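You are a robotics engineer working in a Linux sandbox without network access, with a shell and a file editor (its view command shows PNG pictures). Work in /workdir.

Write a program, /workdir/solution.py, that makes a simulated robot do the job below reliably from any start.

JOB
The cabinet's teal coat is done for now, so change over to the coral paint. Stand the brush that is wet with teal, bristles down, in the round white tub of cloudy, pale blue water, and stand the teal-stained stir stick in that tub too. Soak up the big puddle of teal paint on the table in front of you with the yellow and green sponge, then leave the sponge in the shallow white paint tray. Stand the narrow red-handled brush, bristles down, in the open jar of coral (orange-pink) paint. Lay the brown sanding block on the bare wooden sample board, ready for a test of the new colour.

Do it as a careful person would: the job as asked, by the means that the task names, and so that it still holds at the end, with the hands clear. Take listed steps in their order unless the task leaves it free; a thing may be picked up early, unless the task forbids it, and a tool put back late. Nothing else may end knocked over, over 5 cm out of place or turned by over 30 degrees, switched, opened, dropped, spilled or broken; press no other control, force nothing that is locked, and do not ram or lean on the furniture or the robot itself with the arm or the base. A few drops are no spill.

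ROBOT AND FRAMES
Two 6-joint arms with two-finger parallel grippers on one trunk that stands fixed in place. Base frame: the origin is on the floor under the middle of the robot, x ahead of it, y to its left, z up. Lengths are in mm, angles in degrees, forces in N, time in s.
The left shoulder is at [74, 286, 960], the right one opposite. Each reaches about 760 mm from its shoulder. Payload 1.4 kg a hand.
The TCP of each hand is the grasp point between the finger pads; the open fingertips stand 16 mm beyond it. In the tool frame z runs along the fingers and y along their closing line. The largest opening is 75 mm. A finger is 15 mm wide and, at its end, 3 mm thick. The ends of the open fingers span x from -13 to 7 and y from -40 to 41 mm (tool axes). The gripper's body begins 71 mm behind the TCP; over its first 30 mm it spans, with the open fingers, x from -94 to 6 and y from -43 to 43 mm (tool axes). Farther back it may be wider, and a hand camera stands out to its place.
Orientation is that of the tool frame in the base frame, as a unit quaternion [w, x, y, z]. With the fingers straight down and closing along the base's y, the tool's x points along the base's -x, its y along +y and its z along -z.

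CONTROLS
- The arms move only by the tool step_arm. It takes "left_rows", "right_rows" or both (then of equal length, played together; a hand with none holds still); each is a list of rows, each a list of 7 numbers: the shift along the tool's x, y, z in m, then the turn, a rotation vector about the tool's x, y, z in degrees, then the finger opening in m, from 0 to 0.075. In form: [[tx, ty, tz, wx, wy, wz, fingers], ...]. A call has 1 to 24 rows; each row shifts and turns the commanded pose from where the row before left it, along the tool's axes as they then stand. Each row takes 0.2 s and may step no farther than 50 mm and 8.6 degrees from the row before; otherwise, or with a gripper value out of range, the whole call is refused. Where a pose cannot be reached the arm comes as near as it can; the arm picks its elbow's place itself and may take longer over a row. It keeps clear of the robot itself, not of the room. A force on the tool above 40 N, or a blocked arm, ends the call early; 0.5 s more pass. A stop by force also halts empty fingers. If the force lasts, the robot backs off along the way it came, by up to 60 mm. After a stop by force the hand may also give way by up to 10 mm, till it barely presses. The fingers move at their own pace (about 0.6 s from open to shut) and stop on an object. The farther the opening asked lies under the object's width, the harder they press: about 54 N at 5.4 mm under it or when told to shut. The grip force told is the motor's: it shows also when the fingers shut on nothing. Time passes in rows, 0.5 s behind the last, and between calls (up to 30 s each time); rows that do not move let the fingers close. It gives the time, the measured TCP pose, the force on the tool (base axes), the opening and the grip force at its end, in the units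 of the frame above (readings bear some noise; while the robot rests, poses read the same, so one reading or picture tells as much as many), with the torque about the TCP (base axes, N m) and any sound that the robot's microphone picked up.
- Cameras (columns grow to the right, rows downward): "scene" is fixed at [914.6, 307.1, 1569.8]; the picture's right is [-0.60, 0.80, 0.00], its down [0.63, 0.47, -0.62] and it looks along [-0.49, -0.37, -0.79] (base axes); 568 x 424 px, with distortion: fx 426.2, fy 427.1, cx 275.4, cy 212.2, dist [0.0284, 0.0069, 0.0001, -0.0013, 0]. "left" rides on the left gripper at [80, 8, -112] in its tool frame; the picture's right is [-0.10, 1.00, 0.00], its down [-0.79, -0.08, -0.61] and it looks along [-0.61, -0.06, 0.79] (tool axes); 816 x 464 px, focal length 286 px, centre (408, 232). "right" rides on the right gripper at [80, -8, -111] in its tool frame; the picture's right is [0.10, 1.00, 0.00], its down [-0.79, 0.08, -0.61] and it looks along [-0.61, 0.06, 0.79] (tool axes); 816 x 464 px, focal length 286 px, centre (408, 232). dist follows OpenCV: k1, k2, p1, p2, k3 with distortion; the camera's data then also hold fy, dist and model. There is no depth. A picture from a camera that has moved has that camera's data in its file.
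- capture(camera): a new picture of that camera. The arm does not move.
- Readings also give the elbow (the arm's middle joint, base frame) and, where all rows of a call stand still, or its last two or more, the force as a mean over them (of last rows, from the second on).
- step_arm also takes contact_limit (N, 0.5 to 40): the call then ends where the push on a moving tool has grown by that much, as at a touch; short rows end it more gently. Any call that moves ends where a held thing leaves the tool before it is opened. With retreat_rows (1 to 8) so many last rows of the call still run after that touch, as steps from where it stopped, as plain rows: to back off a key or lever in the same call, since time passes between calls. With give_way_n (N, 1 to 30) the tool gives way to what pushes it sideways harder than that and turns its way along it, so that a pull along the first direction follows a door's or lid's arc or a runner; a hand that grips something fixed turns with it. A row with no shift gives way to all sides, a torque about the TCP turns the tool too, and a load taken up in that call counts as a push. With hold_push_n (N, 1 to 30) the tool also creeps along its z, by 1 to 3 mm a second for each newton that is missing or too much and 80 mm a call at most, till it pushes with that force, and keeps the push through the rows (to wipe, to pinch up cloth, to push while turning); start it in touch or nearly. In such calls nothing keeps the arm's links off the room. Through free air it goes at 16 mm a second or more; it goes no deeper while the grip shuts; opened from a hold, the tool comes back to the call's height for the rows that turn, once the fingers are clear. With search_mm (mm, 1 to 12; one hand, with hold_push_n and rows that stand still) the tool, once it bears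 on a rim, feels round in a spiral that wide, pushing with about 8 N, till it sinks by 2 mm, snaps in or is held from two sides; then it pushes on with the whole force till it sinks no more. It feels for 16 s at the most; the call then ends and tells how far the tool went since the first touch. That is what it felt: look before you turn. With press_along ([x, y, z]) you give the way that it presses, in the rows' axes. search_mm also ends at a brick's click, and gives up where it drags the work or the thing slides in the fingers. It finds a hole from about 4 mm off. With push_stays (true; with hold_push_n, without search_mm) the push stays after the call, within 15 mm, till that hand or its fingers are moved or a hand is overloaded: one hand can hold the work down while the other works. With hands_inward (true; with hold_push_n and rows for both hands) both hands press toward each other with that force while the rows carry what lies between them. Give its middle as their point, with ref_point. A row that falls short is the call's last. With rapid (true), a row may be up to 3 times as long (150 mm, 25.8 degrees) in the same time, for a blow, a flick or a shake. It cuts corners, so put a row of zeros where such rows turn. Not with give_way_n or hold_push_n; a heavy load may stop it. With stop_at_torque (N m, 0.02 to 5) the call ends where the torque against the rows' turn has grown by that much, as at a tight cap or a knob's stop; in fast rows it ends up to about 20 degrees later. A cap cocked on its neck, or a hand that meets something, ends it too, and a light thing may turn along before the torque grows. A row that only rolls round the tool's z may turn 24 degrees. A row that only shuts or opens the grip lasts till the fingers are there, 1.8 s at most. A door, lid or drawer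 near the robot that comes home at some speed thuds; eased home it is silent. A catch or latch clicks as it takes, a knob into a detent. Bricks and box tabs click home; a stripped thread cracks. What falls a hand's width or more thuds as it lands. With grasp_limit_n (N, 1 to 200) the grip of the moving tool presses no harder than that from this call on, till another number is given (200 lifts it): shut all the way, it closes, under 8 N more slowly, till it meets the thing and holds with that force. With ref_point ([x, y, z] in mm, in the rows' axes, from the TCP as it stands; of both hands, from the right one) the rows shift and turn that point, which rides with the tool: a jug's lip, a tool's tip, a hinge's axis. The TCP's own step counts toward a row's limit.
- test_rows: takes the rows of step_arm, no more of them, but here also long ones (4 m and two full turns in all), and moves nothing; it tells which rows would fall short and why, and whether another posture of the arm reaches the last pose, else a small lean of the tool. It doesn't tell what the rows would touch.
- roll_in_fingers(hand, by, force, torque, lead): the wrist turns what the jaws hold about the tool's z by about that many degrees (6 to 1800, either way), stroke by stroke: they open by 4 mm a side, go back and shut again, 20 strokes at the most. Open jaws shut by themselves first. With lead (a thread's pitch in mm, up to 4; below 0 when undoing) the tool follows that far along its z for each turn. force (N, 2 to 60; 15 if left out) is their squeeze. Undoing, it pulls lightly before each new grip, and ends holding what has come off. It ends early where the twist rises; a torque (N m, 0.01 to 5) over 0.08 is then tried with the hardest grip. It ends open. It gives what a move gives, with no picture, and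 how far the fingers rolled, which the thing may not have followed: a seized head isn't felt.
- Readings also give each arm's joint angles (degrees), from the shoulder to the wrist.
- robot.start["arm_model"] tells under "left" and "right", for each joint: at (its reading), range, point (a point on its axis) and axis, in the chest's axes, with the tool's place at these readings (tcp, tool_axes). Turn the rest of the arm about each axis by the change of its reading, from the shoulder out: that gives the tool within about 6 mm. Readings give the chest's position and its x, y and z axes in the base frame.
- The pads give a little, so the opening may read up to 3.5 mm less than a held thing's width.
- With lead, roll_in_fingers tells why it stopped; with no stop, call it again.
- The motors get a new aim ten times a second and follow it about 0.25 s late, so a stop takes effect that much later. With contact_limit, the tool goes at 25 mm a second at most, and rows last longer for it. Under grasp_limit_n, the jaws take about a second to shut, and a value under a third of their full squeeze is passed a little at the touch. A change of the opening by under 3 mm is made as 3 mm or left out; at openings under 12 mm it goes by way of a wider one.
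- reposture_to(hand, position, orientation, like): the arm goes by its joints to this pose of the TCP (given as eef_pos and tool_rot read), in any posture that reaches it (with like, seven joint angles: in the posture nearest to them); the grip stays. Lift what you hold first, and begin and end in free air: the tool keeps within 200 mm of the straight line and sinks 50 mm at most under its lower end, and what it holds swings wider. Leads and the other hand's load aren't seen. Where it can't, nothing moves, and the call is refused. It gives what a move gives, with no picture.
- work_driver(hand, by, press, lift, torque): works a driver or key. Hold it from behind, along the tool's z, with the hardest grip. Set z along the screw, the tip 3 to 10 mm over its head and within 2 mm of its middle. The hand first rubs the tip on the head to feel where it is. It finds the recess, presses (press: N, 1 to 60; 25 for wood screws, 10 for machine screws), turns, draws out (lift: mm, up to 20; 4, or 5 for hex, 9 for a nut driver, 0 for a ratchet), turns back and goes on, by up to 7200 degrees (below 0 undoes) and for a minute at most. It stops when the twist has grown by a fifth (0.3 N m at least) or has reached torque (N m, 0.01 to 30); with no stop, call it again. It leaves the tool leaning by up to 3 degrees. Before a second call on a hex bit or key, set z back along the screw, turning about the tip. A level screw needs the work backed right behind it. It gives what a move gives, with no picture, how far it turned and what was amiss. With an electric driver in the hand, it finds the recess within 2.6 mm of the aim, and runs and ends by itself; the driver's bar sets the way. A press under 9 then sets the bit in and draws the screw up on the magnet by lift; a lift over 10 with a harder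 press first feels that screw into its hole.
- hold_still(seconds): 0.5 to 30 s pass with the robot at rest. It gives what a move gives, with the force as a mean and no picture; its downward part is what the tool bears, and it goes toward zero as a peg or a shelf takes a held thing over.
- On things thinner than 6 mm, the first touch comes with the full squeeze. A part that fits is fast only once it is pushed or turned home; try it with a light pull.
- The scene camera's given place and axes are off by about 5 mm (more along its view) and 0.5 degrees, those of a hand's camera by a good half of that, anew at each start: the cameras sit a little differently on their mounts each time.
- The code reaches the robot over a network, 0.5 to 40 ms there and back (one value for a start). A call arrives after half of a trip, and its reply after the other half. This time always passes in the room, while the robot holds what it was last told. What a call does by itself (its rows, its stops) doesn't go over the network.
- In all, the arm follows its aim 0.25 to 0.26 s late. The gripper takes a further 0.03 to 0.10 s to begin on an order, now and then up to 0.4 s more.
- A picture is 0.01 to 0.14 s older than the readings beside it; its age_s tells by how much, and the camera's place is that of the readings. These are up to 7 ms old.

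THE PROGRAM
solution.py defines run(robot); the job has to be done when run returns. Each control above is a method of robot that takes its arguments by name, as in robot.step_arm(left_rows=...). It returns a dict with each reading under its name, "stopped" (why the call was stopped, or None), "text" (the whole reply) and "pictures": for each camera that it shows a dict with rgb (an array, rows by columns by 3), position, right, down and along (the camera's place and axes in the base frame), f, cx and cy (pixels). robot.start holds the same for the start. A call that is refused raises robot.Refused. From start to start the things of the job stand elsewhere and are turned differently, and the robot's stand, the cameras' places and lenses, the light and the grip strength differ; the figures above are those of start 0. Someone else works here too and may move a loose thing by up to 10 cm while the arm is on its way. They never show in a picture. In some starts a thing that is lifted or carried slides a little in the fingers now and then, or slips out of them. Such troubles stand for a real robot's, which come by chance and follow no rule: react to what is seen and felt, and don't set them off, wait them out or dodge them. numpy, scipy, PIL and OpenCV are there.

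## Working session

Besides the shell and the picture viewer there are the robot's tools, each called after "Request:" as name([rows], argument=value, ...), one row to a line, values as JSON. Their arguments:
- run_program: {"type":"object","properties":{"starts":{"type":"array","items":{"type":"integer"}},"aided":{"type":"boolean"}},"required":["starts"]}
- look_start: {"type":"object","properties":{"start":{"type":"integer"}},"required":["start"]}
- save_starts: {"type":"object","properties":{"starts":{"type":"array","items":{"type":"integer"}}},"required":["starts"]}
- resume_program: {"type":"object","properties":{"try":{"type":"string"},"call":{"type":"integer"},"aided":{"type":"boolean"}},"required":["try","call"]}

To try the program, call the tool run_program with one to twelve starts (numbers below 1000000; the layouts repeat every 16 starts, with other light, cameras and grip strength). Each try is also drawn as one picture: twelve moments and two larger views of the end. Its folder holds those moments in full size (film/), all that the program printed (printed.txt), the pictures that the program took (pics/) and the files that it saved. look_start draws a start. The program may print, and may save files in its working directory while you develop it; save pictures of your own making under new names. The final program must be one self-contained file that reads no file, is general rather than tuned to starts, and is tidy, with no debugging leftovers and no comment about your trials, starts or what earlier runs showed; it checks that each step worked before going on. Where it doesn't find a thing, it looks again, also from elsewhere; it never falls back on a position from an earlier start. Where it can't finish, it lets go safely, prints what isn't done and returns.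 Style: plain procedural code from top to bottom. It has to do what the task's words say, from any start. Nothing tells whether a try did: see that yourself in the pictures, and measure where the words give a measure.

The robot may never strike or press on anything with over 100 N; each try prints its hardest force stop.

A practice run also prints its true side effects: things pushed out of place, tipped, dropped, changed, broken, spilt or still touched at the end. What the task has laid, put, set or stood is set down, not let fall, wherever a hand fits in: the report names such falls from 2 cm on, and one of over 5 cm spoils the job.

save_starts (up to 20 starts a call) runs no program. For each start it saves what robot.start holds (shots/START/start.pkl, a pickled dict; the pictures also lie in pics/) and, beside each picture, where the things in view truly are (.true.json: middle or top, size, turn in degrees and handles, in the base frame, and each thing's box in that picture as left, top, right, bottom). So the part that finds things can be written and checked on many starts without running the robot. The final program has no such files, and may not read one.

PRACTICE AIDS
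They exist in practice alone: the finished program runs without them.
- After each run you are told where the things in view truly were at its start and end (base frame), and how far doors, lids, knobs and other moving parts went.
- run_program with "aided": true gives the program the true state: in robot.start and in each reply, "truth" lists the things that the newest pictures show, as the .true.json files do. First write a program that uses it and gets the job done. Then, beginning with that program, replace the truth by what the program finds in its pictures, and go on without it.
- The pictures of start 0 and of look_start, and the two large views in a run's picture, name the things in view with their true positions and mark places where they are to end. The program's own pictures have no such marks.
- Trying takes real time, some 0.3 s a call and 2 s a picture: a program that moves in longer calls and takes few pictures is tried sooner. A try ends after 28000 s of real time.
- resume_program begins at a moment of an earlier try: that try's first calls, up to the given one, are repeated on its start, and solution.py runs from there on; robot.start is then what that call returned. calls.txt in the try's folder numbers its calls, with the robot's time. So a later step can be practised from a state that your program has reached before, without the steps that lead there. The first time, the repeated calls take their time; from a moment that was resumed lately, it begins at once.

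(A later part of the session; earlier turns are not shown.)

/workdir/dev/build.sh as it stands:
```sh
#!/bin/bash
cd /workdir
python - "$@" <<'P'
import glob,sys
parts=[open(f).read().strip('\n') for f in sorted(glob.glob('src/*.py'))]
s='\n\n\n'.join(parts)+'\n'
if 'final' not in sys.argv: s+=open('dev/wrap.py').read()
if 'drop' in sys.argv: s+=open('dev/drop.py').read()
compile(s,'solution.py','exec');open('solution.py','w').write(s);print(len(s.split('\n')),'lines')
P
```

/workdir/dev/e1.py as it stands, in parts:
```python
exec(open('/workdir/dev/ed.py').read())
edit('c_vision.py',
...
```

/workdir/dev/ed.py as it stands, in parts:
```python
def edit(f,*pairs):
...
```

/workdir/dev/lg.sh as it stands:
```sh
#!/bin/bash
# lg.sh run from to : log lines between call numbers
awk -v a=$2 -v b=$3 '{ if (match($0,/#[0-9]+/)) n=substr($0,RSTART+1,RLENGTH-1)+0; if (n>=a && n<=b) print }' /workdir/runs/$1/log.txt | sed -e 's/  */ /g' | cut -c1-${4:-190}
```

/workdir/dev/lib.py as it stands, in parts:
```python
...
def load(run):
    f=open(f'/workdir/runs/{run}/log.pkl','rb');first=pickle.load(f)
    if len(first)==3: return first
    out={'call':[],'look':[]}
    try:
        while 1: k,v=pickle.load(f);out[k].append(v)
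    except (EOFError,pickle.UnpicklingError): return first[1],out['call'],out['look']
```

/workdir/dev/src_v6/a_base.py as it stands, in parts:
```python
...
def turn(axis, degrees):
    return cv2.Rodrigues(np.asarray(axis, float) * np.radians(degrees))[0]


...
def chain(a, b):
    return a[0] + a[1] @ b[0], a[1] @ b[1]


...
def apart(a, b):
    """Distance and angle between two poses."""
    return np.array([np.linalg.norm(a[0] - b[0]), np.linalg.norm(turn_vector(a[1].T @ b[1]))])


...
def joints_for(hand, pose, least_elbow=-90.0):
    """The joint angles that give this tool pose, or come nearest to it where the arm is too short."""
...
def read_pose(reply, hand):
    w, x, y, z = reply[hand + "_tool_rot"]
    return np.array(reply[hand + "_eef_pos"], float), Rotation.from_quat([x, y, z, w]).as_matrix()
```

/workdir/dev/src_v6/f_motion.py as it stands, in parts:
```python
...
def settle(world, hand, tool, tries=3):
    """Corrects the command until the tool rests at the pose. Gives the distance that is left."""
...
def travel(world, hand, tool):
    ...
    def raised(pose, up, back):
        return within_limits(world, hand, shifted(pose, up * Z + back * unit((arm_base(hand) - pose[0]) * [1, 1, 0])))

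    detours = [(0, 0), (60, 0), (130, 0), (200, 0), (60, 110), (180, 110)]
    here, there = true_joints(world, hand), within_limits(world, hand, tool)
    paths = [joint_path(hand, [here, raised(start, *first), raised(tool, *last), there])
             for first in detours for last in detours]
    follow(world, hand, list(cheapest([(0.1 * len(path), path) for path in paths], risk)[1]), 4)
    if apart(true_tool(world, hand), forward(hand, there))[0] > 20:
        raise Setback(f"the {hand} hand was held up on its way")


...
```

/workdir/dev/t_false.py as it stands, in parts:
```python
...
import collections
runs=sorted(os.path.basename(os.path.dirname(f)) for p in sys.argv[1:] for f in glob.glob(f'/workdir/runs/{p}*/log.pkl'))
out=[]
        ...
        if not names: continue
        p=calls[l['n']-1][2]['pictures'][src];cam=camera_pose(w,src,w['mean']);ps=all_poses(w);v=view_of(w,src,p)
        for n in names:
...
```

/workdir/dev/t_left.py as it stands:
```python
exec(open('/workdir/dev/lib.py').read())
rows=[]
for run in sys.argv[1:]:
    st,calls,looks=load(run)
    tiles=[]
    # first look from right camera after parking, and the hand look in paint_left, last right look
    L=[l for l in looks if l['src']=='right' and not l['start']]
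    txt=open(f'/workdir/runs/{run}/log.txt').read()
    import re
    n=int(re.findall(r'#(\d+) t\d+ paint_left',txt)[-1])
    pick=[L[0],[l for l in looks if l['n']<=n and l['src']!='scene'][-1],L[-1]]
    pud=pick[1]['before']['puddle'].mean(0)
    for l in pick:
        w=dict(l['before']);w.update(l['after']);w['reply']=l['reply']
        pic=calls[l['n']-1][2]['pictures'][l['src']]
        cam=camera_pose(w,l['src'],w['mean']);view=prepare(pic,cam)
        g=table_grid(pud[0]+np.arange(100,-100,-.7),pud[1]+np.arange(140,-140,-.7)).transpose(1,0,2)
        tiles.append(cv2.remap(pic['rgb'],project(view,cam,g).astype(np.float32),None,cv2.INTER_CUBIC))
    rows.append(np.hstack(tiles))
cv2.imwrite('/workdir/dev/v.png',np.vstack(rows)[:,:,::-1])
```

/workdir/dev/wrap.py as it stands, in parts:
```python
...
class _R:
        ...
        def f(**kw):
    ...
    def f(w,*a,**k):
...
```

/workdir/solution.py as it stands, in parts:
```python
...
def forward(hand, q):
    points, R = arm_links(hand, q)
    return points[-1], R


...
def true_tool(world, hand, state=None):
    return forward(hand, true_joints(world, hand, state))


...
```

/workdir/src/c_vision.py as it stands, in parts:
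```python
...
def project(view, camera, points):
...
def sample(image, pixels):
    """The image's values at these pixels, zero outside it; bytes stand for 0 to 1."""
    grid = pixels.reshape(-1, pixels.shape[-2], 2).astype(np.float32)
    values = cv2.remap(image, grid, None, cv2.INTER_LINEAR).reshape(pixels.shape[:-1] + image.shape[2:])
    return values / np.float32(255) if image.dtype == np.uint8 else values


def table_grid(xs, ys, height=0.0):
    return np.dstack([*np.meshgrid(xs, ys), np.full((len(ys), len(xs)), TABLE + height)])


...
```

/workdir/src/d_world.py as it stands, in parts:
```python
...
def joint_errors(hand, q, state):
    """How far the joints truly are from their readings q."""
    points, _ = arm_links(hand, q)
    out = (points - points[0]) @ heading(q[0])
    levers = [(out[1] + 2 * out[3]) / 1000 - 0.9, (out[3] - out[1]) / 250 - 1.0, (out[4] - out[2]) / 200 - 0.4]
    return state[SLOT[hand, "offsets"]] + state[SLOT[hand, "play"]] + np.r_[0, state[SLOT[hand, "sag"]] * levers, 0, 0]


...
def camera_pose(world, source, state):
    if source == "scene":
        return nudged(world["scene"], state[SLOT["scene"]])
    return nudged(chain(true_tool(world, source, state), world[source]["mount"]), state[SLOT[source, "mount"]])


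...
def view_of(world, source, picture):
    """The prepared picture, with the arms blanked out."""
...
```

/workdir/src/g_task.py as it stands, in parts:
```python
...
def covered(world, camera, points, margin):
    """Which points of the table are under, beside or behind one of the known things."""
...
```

View /workdir/dev/v.png

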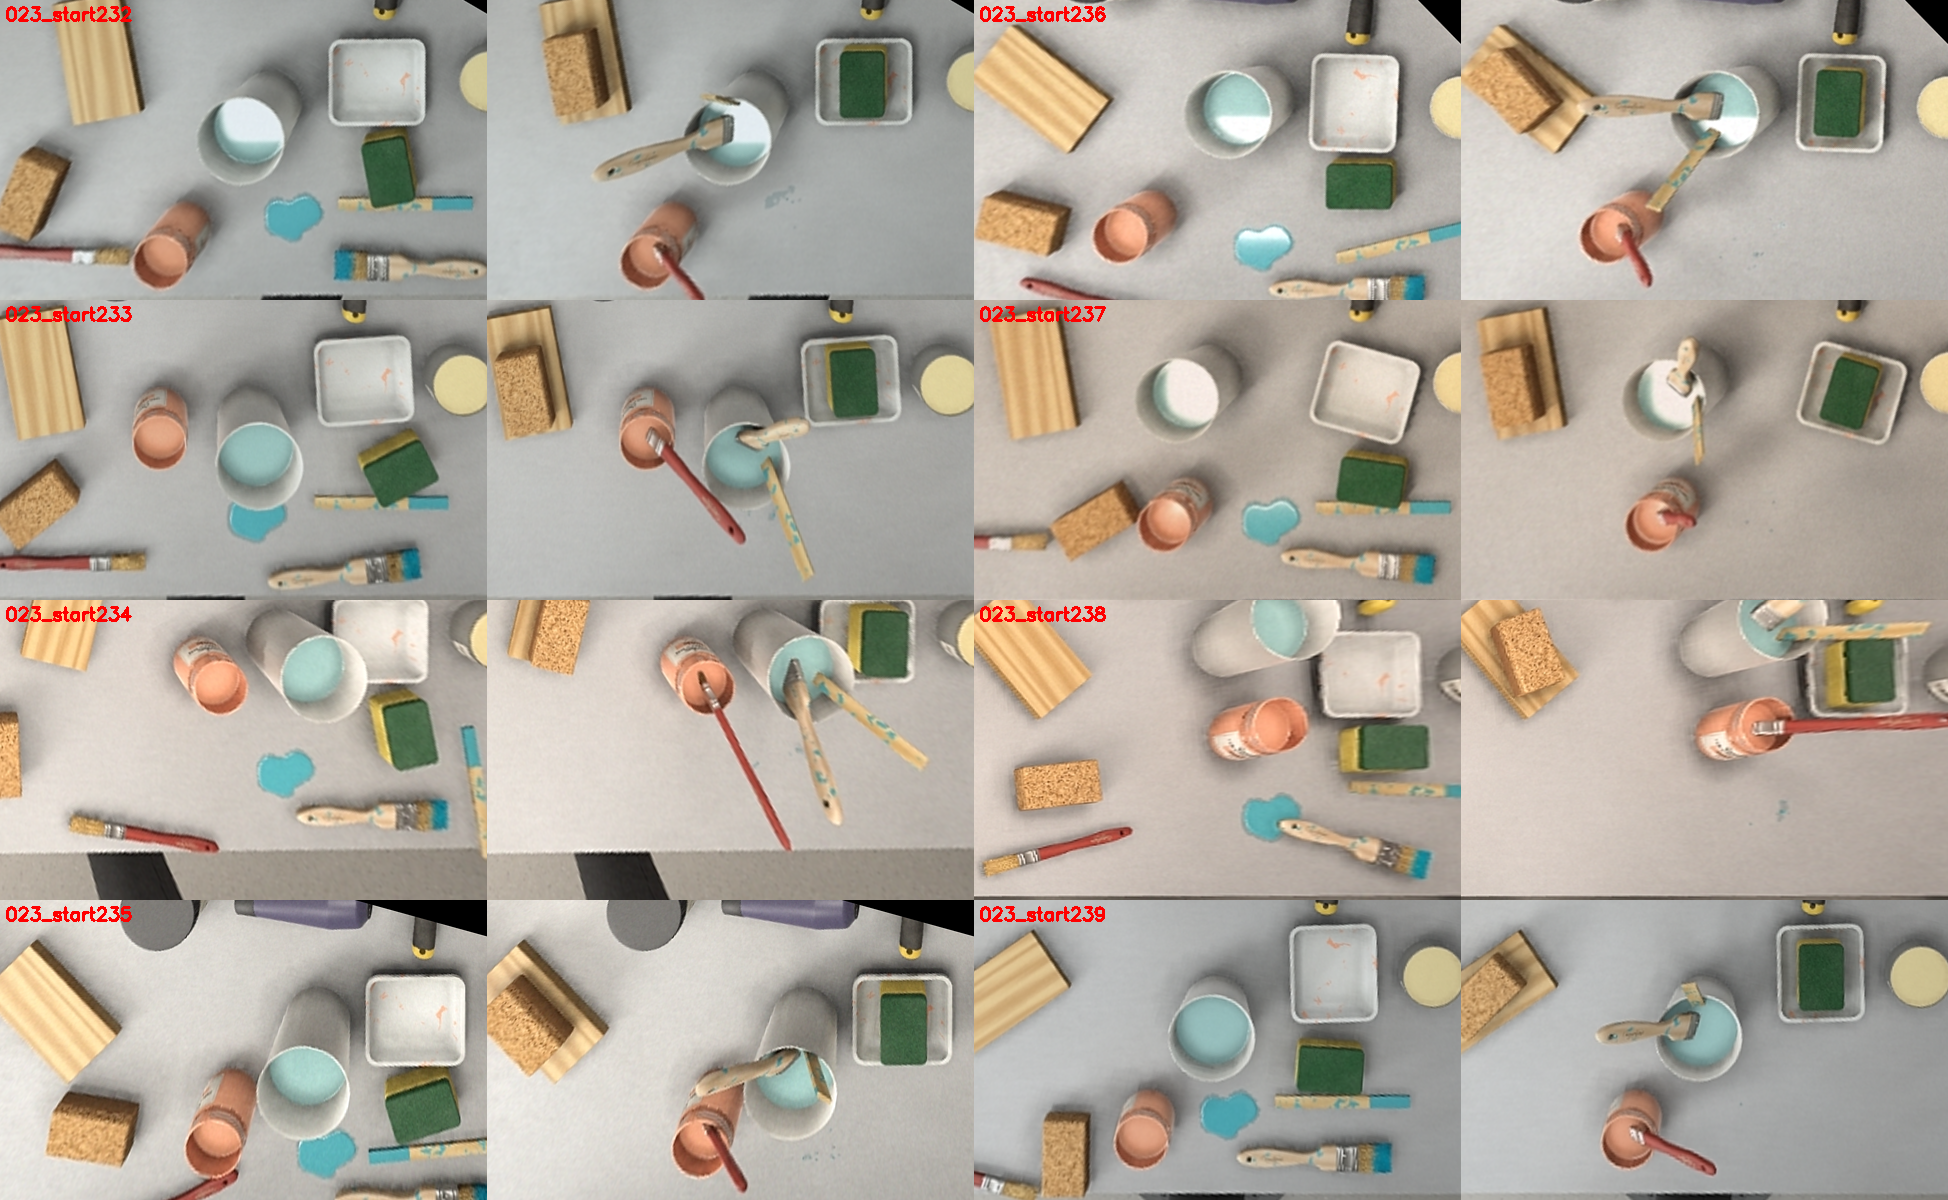

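View /workdir/runs/023_start238/film.png

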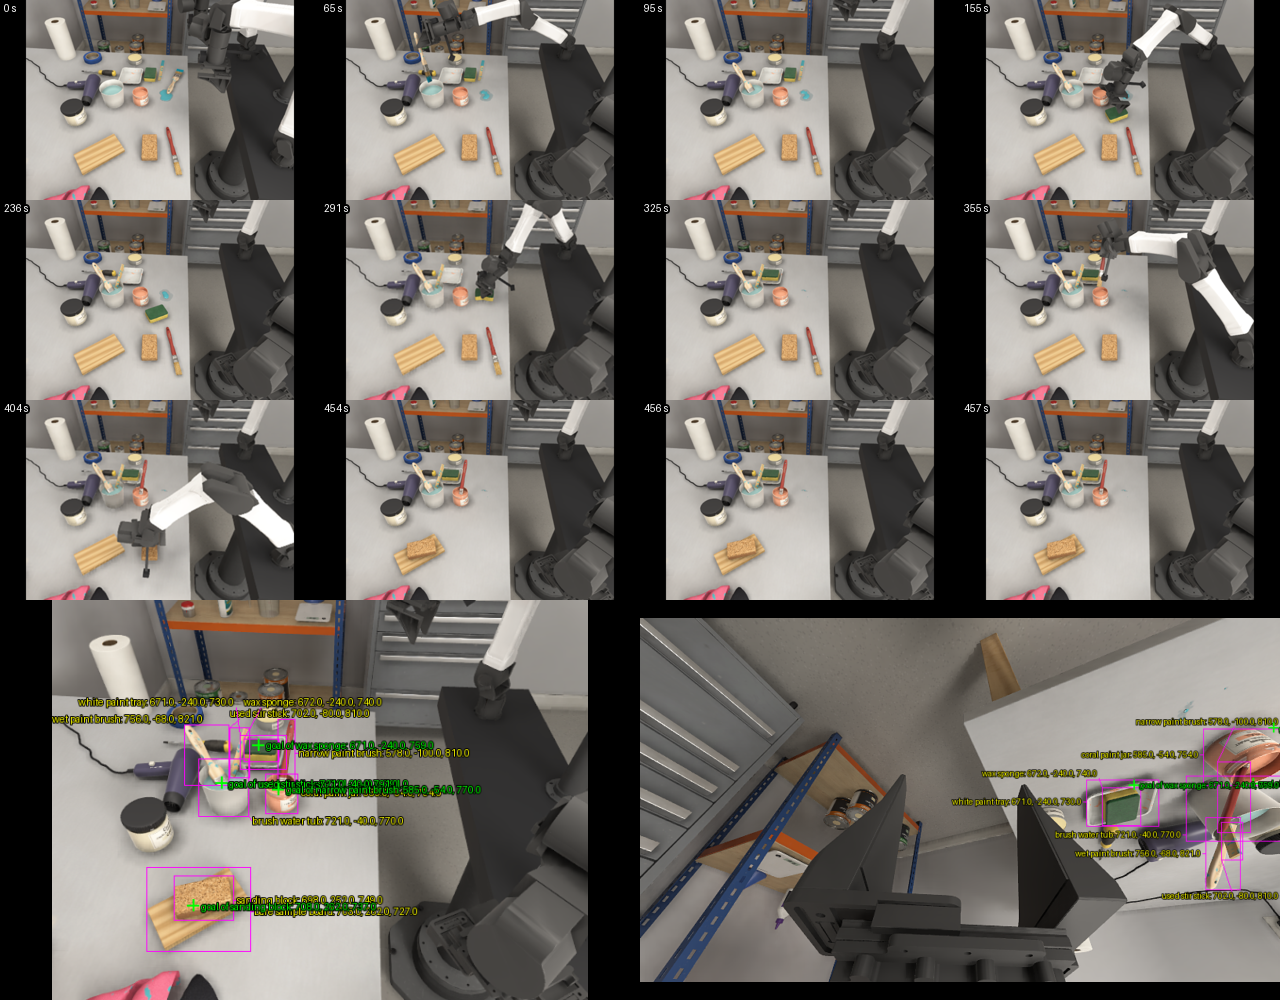

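```bash
cd /workdir; export OMP_NUM_THREADS=1; cp solution.py dev/final_v7.py; dev/build.sh; python - <<'P'
import cv2,numpy as np,glob
rows=[]
for s in (232,238):
    fs=sorted(glob.glob(f'runs/023_start{s}/pics/*_right.png'));print(s,[f[-13:-10] for f in fs])
P
sed -n '95,135p' runs/023_start232/calls.txt | tr '\n' ';'
```

```text
1880 lines
232 ['000', '005', '012', '014', '024', '026', '033', '038', '048', '055', '062', '065', '074', '077', '082', '087', '096', '102', '108', '111', '121', '123', '126', '135', '138', '142', '150', '154', '233']
238 ['000', '005', '012', '014', '026', '029', '039', '044', '052', '059', '066', '069', '079', '082', '087', '090', '099', '110', '112', '121', '123', '128', '133', '139', '146', '153', '156', '166', '169', '172', '182', '185', '189', '197', '201', '282']
95 166.5 s step_arm;96 169.1 s step_arm;97 170.0 s step_arm;98 170.9 s step_arm;99 173.5 s step_arm;100 175.0 s hold_still;101 175.1 s capture;102 177.8 s step_arm;103 177.8 s capture;104 178.4 s capture;105 185.3 s step_arm;106 185.4 s capture;107 186.2 s capture;108 189.5 s step_arm;109 192.5 s hold_still;110 197.9 s step_arm;111 202.9 s step_arm;112 205.0 s step_arm;113 208.1 s step_arm;114 208.2 s capture;115 208.9 s capture;116 213.8 s step_arm;117 213.8 s capture;118 214.4 s capture;119 217.1 s step_arm;120 218.0 s step_arm;121 218.1 s capture;122 218.7 s capture;123 220.9 s step_arm;124 221.8 s step_arm;125 222.8 s step_arm;126 224.3 s step_arm;127 225.5 s step_arm;128 227.6 s step_arm;129 227.7 s capture;130 228.1 s capture;131 234.2 s step_arm;132 235.2 s step_arm;133 235.2 s capture;134 235.6 s capture;135 236.0 s capture;
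```

Request:
run_program(starts=[238,232], aided=true)

```text
start 238: the program ran to its end; ended at 490 s after 265 calls; force stops 0; side effects: none; picture: runs/024_start238/film.png
truly, at the start (base frame, mm): wet paint brush middle [418.0, -225.0, 727.0], turned -107.0 degrees; brush water tub middle [721.0, -40.0, 770.0], turned 73.0 degrees; used stir stick middle [501.0, -328.0, 722.0], turned -92.0 degrees; wax sponge middle [560.0, -260.0, 736.0]; white paint tray middle [670.0, -240.0, 730.0], turned -90.0 degrees; sanding block middle [507.0, 221.0, 735.0], turned -84.0 degrees; bare sample board middle [708.0, 262.0, 727.0], turned -140.0 degrees; narrow paint brush middle [411.0, 214.0, 725.0], turned 105.0 degrees; coral paint jar middle [585.0, -54.0, 754.0], turned -109.0 degrees
truly, at the end (base frame, mm): wet paint brush middle [720.0, 1.0, 818.0], turned -87.0 degrees; brush water tub middle [721.0, -40.0, 770.0], turned 73.0 degrees; used stir stick middle [683.0, -62.0, 809.0], turned 66.0 degrees; wax sponge middle [673.0, -239.0, 740.0]; white paint tray middle [670.0, -240.0, 730.0], turned -90.0 degrees; sanding block middle [698.0, 251.0, 749.0], turned 20.0 degrees; bare sample board middle [708.0, 262.0, 727.0], turned -140.0 degrees; narrow paint brush middle [581.0, -102.0, 811.0], turned 86.0 degrees; coral paint jar middle [584.0, -53.0, 754.0], turned -108.0 degrees; coral paint jar lid middle [450.0, 750.0, 727.0], turned -90.0 degrees
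truly, parts that move: hair dryer switch slides from 0 (shut) to 26 (open) mm: -0 at the start, -0 to -0 on the way, -0 at the end; mirror door turns from 0 (shut) to 120 (open) degrees: 0 at the start, 0 to 0 on the way, 0 at the end
Setback: the right hand was held up on its way

start 232: the program ran to its end; ended at 394 s after 220 calls; force stops 0; side effects: none; picture: runs/024_start232/film.png
truly, at the start (base frame, mm): wet paint brush middle [389.0, -289.0, 727.0], turned 88.0 degrees; brush water tub middle [631.0, -75.0, 770.0], turned 86.0 degrees; used stir stick middle [480.0, -280.0, 722.0], turned -90.0 degrees; wax sponge middle [544.0, -258.0, 736.0]; white paint tray middle [670.0, -240.0, 730.0], turned -90.0 degrees; sanding block middle [507.0, 271.0, 735.0], turned 157.0 degrees; bare sample board middle [703.0, 177.0, 727.0], turned -170.0 degrees; narrow paint brush middle [410.0, 246.0, 725.0], turned -93.0 degrees; coral paint jar middle [446.0, 50.0, 754.0], turned -43.0 degrees
truly, at the end (base frame, mm): wet paint brush middle [631.0, -33.0, 818.0], turned -90.0 degrees; brush water tub middle [631.0, -75.0, 770.0], turned 86.0 degrees; used stir stick middle [678.0, -73.0, 812.0], turned 167.0 degrees; wax sponge middle [680.0, -239.0, 740.0]; white paint tray middle [676.0, -240.0, 730.0], turned -90.0 degrees; sanding block middle [694.0, 173.0, 749.0], turned -170.0 degrees; bare sample board middle [703.0, 177.0, 727.0], turned -170.0 degrees; narrow paint brush middle [454.0, 3.0, 811.0], turned 102.0 degrees; coral paint jar middle [446.0, 50.0, 754.0], turned -43.0 degrees; coral paint jar lid middle [450.0, 750.0, 727.0], turned -90.0 degrees
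truly, parts that move: hair dryer switch slides from 0 (shut) to 26 (open) mm: -0 at the start, -0 to -0 on the way, -0 at the end
```

```bash
cd /workdir; export OMP_NUM_THREADS=1; grep '!!' runs/024*/log.txt | cut -c1-180; dev/lg.sh 024_start238 15 40 200; python - <<'P'
exec(open('/workdir/dev/lib.py').read())
st,calls,looks=load('024_start238')
for i,(k,kw,r) in enumerate(calls[18:34],19):
    if k!='capture': print(i,k,len(kw.get('right_rows',[])),r['time'],r['right_eef_pos'],r['right_joint angles'],r['right_ft_force'],r['stopped']);print('     ',[l for l in r['text'].split('\n') if not l.startswith(('left_','right_','chest','time','truth'))][:4] if i in (26,27) else '')
P
python dev/t_left.py 024_start232 024_start238
```

```text
runs/024_start232/log.txt:  #110 t211 paint_left right !!LEFT 13 of 3070
runs/024_start232/log.txt:  #120 t236 paint_left right !!LEFT 0 of 3070
runs/024_start232/log.txt:     !!SLIDE 0.78 [ 0.7  0.6 -0.4]
runs/024_start238/log.txt:   !!SETBACK #22 travel the right hand was held up on its way
runs/024_start238/log.txt:  #155 t296 paint_left right !!LEFT 11 of 2115
runs/024_start238/log.txt:  #165 t325 paint_left right !!LEFT 0 of 2115
 #15 t34 set_grip right 0.0 -> 23.7 59N
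 track 1.00 [0. 0. 0.]
 #17 t35 look right spoe 1.00/0.4 corr 0.58/0.2 tray 0.62/0.2 stik 0.81/0.2
 ~ teal brush EST right c[401, -232, 727] yaw -107 tilt 0 TRUE c[418, -225, 727] yaw -106.0 tilt 0 z [719.0, 734.0]
 #18 t39 line right to [ 416. -184. 796.] err [-0.3 -0.1 -1.6] 0.4deg op 24
 track 0.83 [-0. 0. 0.2]
 #19 t39 look right spoe 1.00/0.7 tubb 0.84/0.8 corr 0.94/0.5 tray 0.86/0.3 stik 0.78/0.3
 ~ teal brush EST right c[400, -231, 786] yaw -107 tilt 1 TRUE c[417, -224, 784] yaw -107.0 tilt 1 z [777.0, 792.0]
 #20 t39 look scene teah 0.85/0.4 spoe 0.83/0.9 sank 1.00/1.0 samd 1.00/1.0 redh 0.99/1.0 tubb 0.87/1.0 corr 1.00/1.0 tray 1.00/0.8 stik 0.92/0.2
 #20 t39 take right teal brush grasp [-50. 0. 16.] [ -0. 0. -10.]
 !!SETBACK #22 travel the right hand was held up on its way
 #23 t49 line right to [657. 21. 980.] err [-1.6 -1.6 -7. ] 1.1deg op 24
#24 t50 withdraw -> None
 #25 t53 travel right to [678. 34. 997.] err [-0.5 -0.1 -3.4] 0.5deg op 24
 track 0.60 [-0. -0.1 -0.4]
 #26 t53 look right samd 1.00/0.5
 ~ teal brush EST right c[693, 9, 952] yaw -75 tilt 74 TRUE c[708, 19, 949] yaw -75.0 tilt 73 z [843.0, 1055.0]
 #27 t53 look scene spoe 0.81/0.9 sank 1.00/1.0 samd 1.00/1.0 redh 1.00/1.0 tubb 0.98/1.0 corr 1.00/1.0 tray 1.00/0.8 stik 0.80/1.0
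 ~ tub EST table c[709, -51, 770] yaw 0 tilt 0 TRUE c[721, -40, 770] yaw 73.0 tilt 0 z [720.0, 820.0]
 #28 t56 line right to [678. 33. 967.] err [-2. -0.3 -5.5] 1.1deg op 24
 #30 t58 settle right 2 to [678. 33. 967.] err [0.3 1.5 2.2] 0.6deg op 24
 track 0.60 [ 0.3 -0.5 -0.3]
 #31 t58 look right samd 1.00/0.8
 ~ teal brush EST right c[693, 12, 925] yaw -74 tilt 74 TRUE c[707, 23, 923] yaw -74.0 tilt 74 z [817.0, 1029.0]
 #32 t58 look scene spoe 0.81/0.9 sank 1.00/1.0 samd 1.00/1.0 redh 0.99/1.0 tubb 0.99/0.9 corr 1.00/1.0 tray 1.00/0.5 stik 0.82/1.0
 ~ tub EST table c[708, -52, 770] yaw 0 tilt 0 TRUE c[721, -40, 770] yaw 73.0 tilt 0 z [720.0, 820.0]
 #33 t63 line right to [684. 12. 880.] err [-1.3 -0.5 -2.5] 0.4deg op 24
 #35 t64 settle right 2 to [684. 12. 880.] err [ 0.4 0.2 -0.8] 0.2deg op 24
 #36 t66 line right to [684. 11. 870.] err [0. 0.2 2.8] 0.4deg op 24
 #37 t67 set_grip right 49.0 -> 48.6 0N
 #38 t70 line right to [641. -27. 890.] err [-1.3 0.3 -5.4] 0.7deg op 49
 #39 t70 look right sank 0.74/0.8 samd 1.00/1.0 tubb 0.88/0.5 corr 1.00/0.4
 suspects 0.80+0.45/0.4 y-83 0.79+0.42/0.4 y-89 0.68+0.41/0.4 y-78 0.68+0.29/0.4 y-95
 #40 t70 look scene spoe 0.73/0.6 sank 1.00/1.0 samd 1.00/1.0 redh 0.99/1.0 tubb 0.93/0.7 corr 1.00/1.0 tray 0.92/0.1 stik 0.79/1.0
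 ~ teal brush EST tub c[707, -13, 814] yaw -83 tilt 130 TRUE c[719, 3, 820] yaw -86.0 tilt 44 z [736.0, 904.0]
 #40 t70 put right tub 
21 step_arm 24 46.7 [658.0, 30.2, 1000.0] [23.1, 49.5, 0.0, 62.4, -5.7, 56.2, -39.1] [5.2, 1.9, 0.2] None
      
22 step_arm 2 47.6 [658.0, 30.2, 1000.0] [23.1, 49.5, 0.0, 62.4, -5.7, 56.2, -39.1] [4.3, 1.5, 0.3] None
      
23 step_arm 4 48.9 [656.7, 28.7, 996.9] [23.0, 49.4, 0.0, 62.6, -5.1, 56.2, -38.7] [-3.3, -1.6, -2.0] None
      
24 reposture_to 0 49.7 [656.1, 28.4, 994.8] [23.0, 49.5, 0.0, 62.5, -4.5, 56.2, -38.7] [6.2, 2.1, 0.9] None
      
25 step_arm 9 52.9 [679.4, 44.3, 1018.3] [27.3, 52.3, 0.0, 55.3, -5.7, 74.3, -32.8] [-6.9, -4.0, -1.4] None
      
28 step_arm 6 56.2 [676.9, 46.8, 984.2] [27.7, 53.6, 0.0, 59.6, -10.0, 75.0, -32.9] [0.8, 0.2, 1.8] None
      
29 step_arm 2 57.1 [678.1, 45.9, 987.5] [27.5, 53.5, 0.0, 59.7, -10.7, 74.5, -33.0] [-1.0, -0.8, 1.1] None
      
30 step_arm 2 58.1 [678.6, 48.3, 992.2] [27.7, 53.5, 0.0, 59.4, -11.3, 74.6, -33.1] [-2.8, -2.5, 0.1] None
      
33 step_arm 11 62.7 [683.1, 25.9, 901.4] [25.4, 59.4, 0.0, 69.0, -25.8, 72.3, -33.8] [-0.9, 0.5, 2.4] None
      
34 step_arm 2 63.6 [684.3, 25.9, 902.5] [25.3, 59.6, 0.0, 68.6, -25.8, 72.2, -33.8] [-5.8, -1.8, 1.0] None
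      
```

View /workdir/dev/v.png

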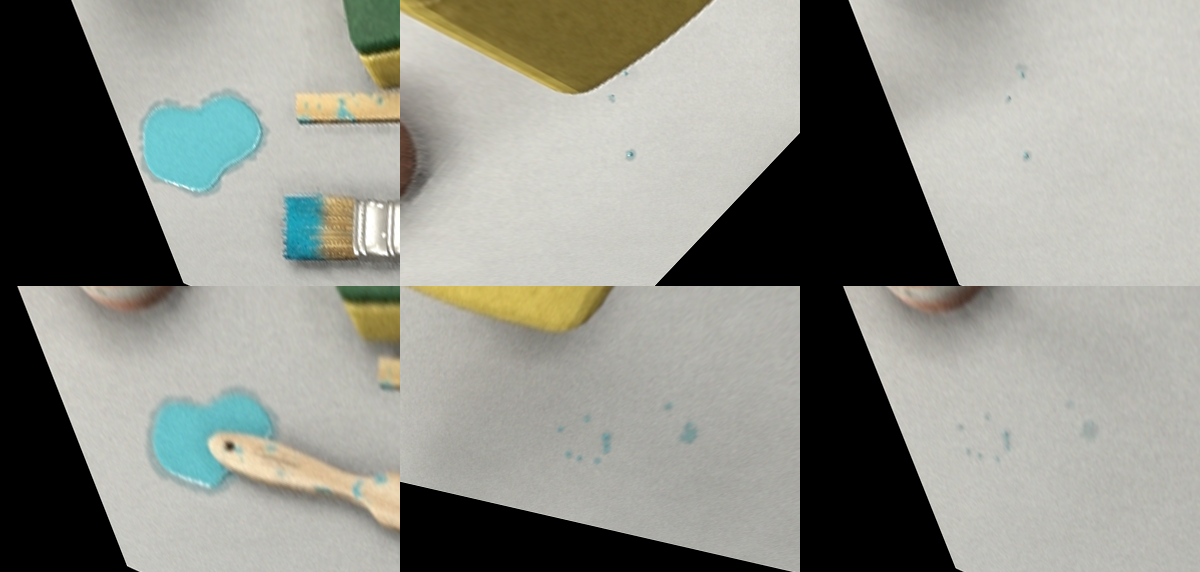

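```bash
cd /workdir; export OMP_NUM_THREADS=1; python - <<'P'
exec(open('/workdir/dev/lib.py').read())
st,calls,looks=load('024_start238')
aim=read_pose(st,'right')
for i,(k,kw,r) in enumerate(calls[:23],1):
    for j,row in enumerate(kw.get('right_rows',[])):
        aim=chain(aim,(np.array(row[:3])*1000,turn(row[3:6],1)))
        if i>=21: print(i,j,aim[0],joints_for('right',aim))
    if i>=21 and k!='capture': print('READ',read_pose(r,'right')[0],joints_for('right',read_pose(r,'right')),apart(aim,read_pose(r,'right')));print(r['text'][:300])
l=[l for l in looks if l['n']==20][0];w=dict(l['before']);w.update(l['after'])
print(joint_errors('right',joints_for('right',aim),w['mean']))
P
```

```text
21 0 [ 431.2 -166.6  802.7] [ 23.1  37.6   5.2  41.9   3.3 -47.6]
21 1 [ 431.5 -166.5  810.6] [ 23.1  36.9   4.5  43.4   3.3 -47.6]
21 2 [ 431.7 -166.4  823.6] [ 23.1  35.6   3.3  45.8   3.3 -47.6]
21 3 [ 431.2 -166.6  841.5] [ 23.1  33.9   1.7  49.2   3.3 -47.6]
21 4 [ 432.7 -165.   861. ] [ 23.1  32.3  -0.4  52.2   3.6 -47.4]
21 5 [ 455.9 -148.2  856.2] [ 23.1  34.7  -3.2  48.4   5.7 -46.8]
21 6 [ 480.8 -129.8  863.7] [ 23.1  35.9  -6.5  45.    8.  -46.2]
21 7 [ 507.2 -109.9  874.7] [ 23.1  37.2 -10.1  41.2  10.6 -45.5]
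21 8 [534.2 -89.2 889.6] [ 23.1  38.5 -13.9  37.3  13.3 -44.7]
21 9 [560.4 -68.4 908.4] [ 23.1  40.  -17.8  33.1  16.2 -43.9]
21 10 [584.8 -48.3 930.8] [ 23.1  41.4 -21.8  28.9  19.1 -43.1]
21 11 [606.5 -29.5 955.9] [ 23.1  42.9 -25.9  24.6  22.  -42.3]
21 12 [624.7 -12.4 982.9] [ 23.1  44.3 -29.8  20.5  24.9 -41.5]
21 13 [ 639.     2.5 1010.4] [ 23.1  45.7 -33.6  16.5  27.6 -40.8]
21 14 [ 649.6   15.1 1037.4] [ 23.1  47.  -37.2  12.8  30.2 -40. ]
21 15 [ 656.8   25.5 1062.6] [ 23.   48.1 -40.4   9.4  32.5 -39.4]
21 16 [ 660.7   31.7 1072.4] [ 23.   48.9 -41.    5.8  34.  -39. ]
21 17 [ 660.4   31.5 1044.7] [ 23.   48.9 -35.6   1.5  34.  -39. ]
21 18 [ 660.1   31.4 1029.7] [ 23.   48.9 -32.2  -1.9  34.  -39. ]
21 19 [ 659.3   31.1 1018.7] [ 23.   48.9 -29.7  -4.4  34.  -39. ]
21 20 [ 658.7   30.8 1012.1] [ 23.   48.9 -28.2  -5.9  34.  -39. ]
21 21 [ 658.4   30.7 1009.8] [ 23.   48.9 -27.7  -6.4  34.  -39. ]
21 22 [ 658.4   30.7 1009.8] [ 23.   48.9 -27.7  -6.4  34.  -39. ]
21 23 [ 658.4   30.7 1009.8] [ 23.   48.9 -27.7  -6.4  34.  -39. ]
READ [ 658.    30.2 1000. ] [ 23.1  49.5 -27.5  -5.8  33.8 -39. ] [9.8 1.3]
time: 46.7
left_eef_pos: [234.1, 471.6, 1000.0]
left_tool_rot: [0.101, -0.286, 0.953, 0.019]
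left_ft_force: [1.9, 0.0, 0.5]
left_mean force: [1.39, 0.83, 1.19]
left_moment: [-0.02, 0.02, 0.04]
left_opening: 74.9
left_finger_force: 0.0
left_joint angles: [-45.0, -6.8, 0.0, 105.5, 70.0, 86.4, -11.2]
l
22 0 [ 658.4   30.7 1009.8] [ 23.   48.9 -27.7  -6.4  34.  -39. ]
22 1 [ 658.4   30.7 1009.8] [ 23.   48.9 -27.7  -6.4  34.  -39. ]
READ [ 658.    30.2 1000. ] [ 23.1  49.5 -27.5  -5.8  33.8 -39. ] [9.8 1.3]
time: 47.6
left_eef_pos: [234.1, 471.6, 1000.0]
left_tool_rot: [0.101, -0.286, 0.953, 0.019]
left_ft_force: [1.5, 0.1, -0.3]
left_mean force: [1.3, 0.75, 1.23]
left_moment: [0.0, 0.05, 0.06]
left_opening: 74.9
left_finger_force: 0.0
left_joint angles: [-45.0, -6.8, 0.0, 105.5, 70.0, 86.4, -11.2]
lef
23 0 [ 658.8   29.3 1000.7] [ 22.9  49.7 -28.4  -5.   34.2 -38.7]
23 1 [ 658.5   29.2 1006.6] [ 22.9  49.3 -28.7  -4.6  34.2 -38.7]
23 2 [ 658.5   29.2 1006.6] [ 22.9  49.3 -28.7  -4.6  34.2 -38.7]
23 3 [ 658.5   29.2 1006.6] [ 22.9  49.3 -28.7  -4.6  34.2 -38.7]
READ [656.7  28.7 996.9] [ 23.   49.4 -27.4  -5.1  33.9 -38.6] [9.8 1. ]
time: 48.9
left_eef_pos: [234.1, 471.6, 1000.0]
left_tool_rot: [0.101, -0.286, 0.953, 0.019]
left_ft_force: [1.4, 1.1, 0.9]
left_mean force: [1.58, 1.0, 1.02]
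left_moment: [-0.05, 0.06, 0.03]
left_opening: 74.9
left_finger_force: 0.0
left_joint angles: [-45.0, -6.8, 0.0, 105.5, 70.0, 86.4, -11.2]
le
[ 0.   0.6  0.   4.5 -2.2 -2.2]
```

```bash
cd /workdir; export OMP_NUM_THREADS=1; cat > dev/t_film.py <<'P'
exec(open('/workdir/dev/lib.py').read())
import re
tiles=[]
runs=sorted(os.path.basename(os.path.dirname(f)) for p in sys.argv[1:] for f in glob.glob(f'/workdir/runs/{p}*/log.pkl'))
for run in runs:
    st,calls,looks=load(run);txt=open(f'/workdir/runs/{run}/log.txt').read()
    for j,n in enumerate(map(int,re.findall(r'#(\d+) t\d+ paint_left',txt))):
        out=[]
        for l in [l for l in looks if l['n'] in (n-1,n)]:
            w=dict(l['before']);w.update(l['after']);w['reply']=l['reply'];src=l['src']
            p=calls[l['n']-1][2]['pictures'][src];cam=camera_pose(w,src,w['mean']);v=view_of(w,src,p);pud=w['puddle'].mean(0)
            g=table_grid(pud[0]+np.arange(-96,96,2.),pud[1]+np.arange(-96,96,2.));u=project(v,cam,g)
            ok=(sample(v['open'],u)>.9)&~covered(w,cam,g.reshape(-1,3),9).reshape(g.shape[:2])&(np.linalg.norm(g-pud,axis=2)<95)
            t=(sample(v['teal'],u)>.5)&ok;f=(sample(v['water'],u)>.5)&ok
            out.append('%s teal %d faint %d'%(src,t.sum(),f.sum()))
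            if src!='scene':
                g2=table_grid(pud[0]+np.arange(-96,96,1.),pud[1]+np.arange(-96,96,1.));im=cv2.remap(p['rgb'],project(v,cam,g2).astype(np.float32),None,cv2.INTER_CUBIC)
                cv2.putText(im,'%s.%d %d/%d'%(run[9:],j,t.sum(),f.sum()),(2,12),0,.42,(255,0,0),1);tiles.append(im)
        print(run,j,*out)
while len(tiles)%7: tiles.append(0*tiles[0])
cv2.imwrite('/workdir/dev/v.png',np.vstack([np.hstack(tiles[i:i+7]) for i in range(0,len(tiles),7)])[:,:,::-1])
P
python dev/t_film.py 016 022 024
```

```text
016_start100 0 right teal 0 faint 4 scene teal 0 faint 0
016_start101 0 right teal 0 faint 40 scene teal 0 faint 2
016_start102 0 right teal 12 faint 28 scene teal 0 faint 44
016_start103 0 right teal 0 faint 44 scene teal 0 faint 11
016_start108 0 right teal 22 faint 47 scene teal 15 faint 79
016_start108 1 right teal 0 faint 26 scene teal 0 faint 18
016_start110 0 right teal 9 faint 47 scene teal 0 faint 51
016_start96 0 right teal 17 faint 92 scene teal 0 faint 2
016_start97 0 right teal 0 faint 19 scene teal 0 faint 7
016_start98 0 right teal 13 faint 76 scene teal 0 faint 23
016_start99 0 right teal 0 faint 35 scene teal 0 faint 13
022_start214 0 right teal 0 faint 51 scene teal 0 faint 20
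022_start216 0 right teal 0 faint 22 scene teal 0 faint 0
022_start217 0 right teal 31 faint 68 scene teal 2 faint 50
022_start217 1 right teal 0 faint 17 scene teal 0 faint 11
022_start218 0 right teal 15 faint 34 scene teal 0 faint 0
022_start218 1 right teal 0 faint 20 scene teal 0 faint 0
022_start219 0 right teal 15 faint 66 scene teal 0 faint 0
022_start219 1 right teal 0 faint 45 scene teal 0 faint 13
022_start220 0 right teal 16 faint 81 scene teal 0 faint 12
022_start220 1 right teal 11 faint 70 scene teal 0 faint 0
022_start221 0 right teal 3 faint 36 scene teal 0 faint 0
022_start222 0 right teal 8 faint 44 scene teal 0 faint 42
022_start222 1 right teal 4 faint 46 scene teal 0 faint 23
022_start223 0 right teal 0 faint 27 scene teal 0 faint 1
024_start232 0 right teal 12 faint 30 scene teal 0 faint 36
024_start232 1 right teal 0 faint 10 scene teal 0 faint 0
024_start238 0 right teal 12 faint 64 scene teal 0 faint 66
024_start238 1 right teal 1 faint 86 scene teal 0 faint 0
```

View /workdir/dev/v.png

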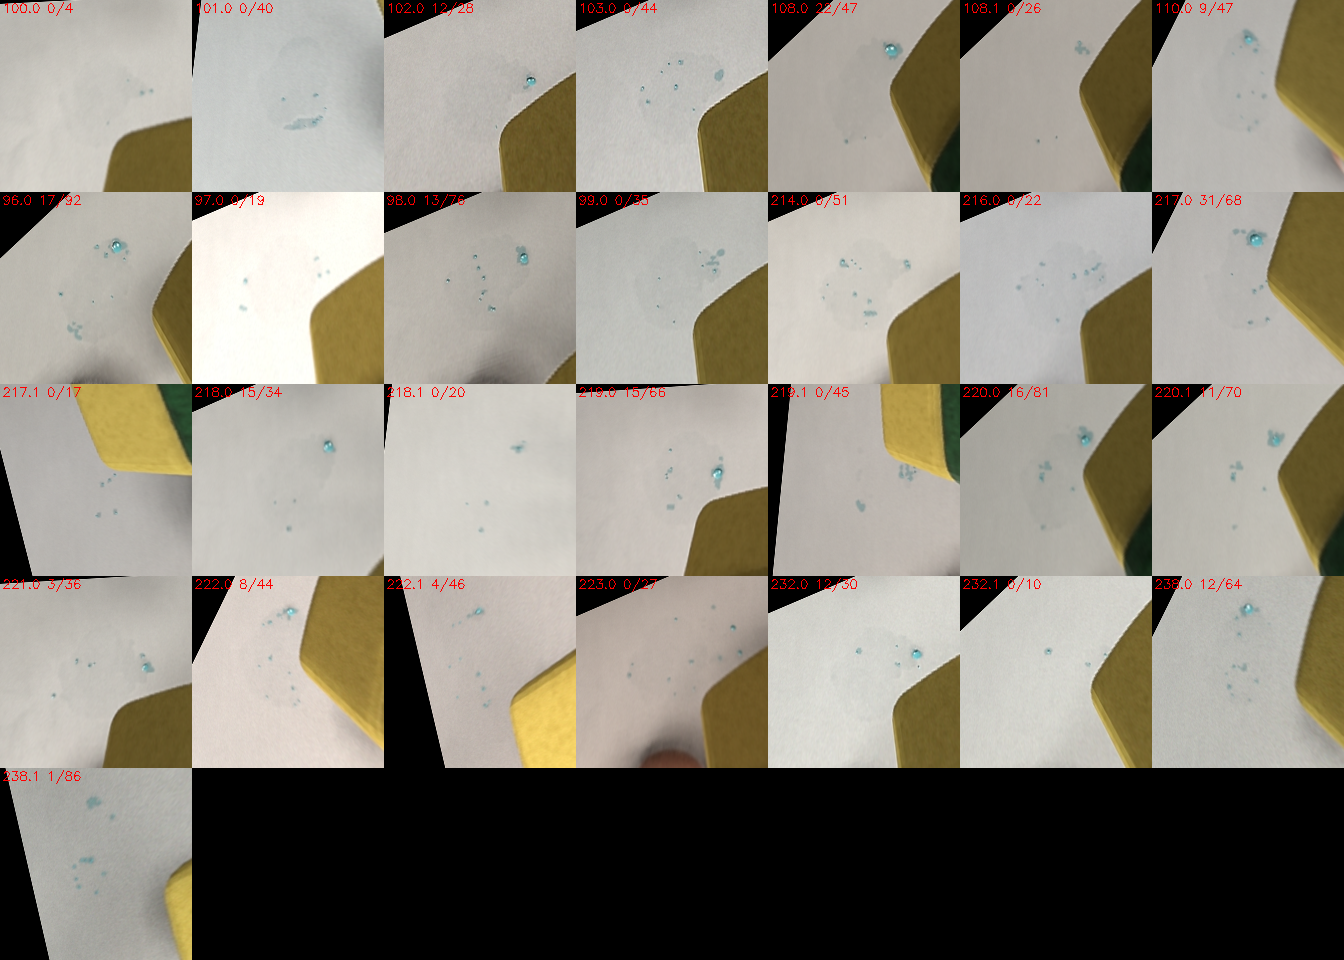

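```bash
cd /workdir; export OMP_NUM_THREADS=1; python - <<'P'
exec(open('dev/ed.py').read())
edit('f_motion.py',
 ("""    if apart(true_tool(world, hand), forward(hand, there))[0] > 20:
""","""    end = forward(hand, there)
    if apart(true_tool(world, hand), end)[0] > 15 and settle(world, hand, end, 2) > 15:
"""))
P
sed -i 's/^    end = forward(hand, there)$/    goal = forward(hand, there)/; s/true_tool(world, hand), end)\[0\] > 15 and settle(world, hand, end, 2)/true_tool(world, hand), goal)[0] > 15 and settle(world, hand, goal, 2)/' src/f_motion.py; dev/build.sh final; python dev/lint.py | grep -v shadows; diff dev/final_v7.py solution.py; cp solution.py dev/final_v8.py
```

```text
1791 lines
unused top ['run']
line undefined {'step'}
[]
1350c1350,1351
<     if apart(true_tool(world, hand), forward(hand, there))[0] > 20:
---
>     goal = forward(hand, there)
>     if apart(true_tool(world, hand), goal)[0] > 15 and settle(world, hand, goal, 2) > 15:
```

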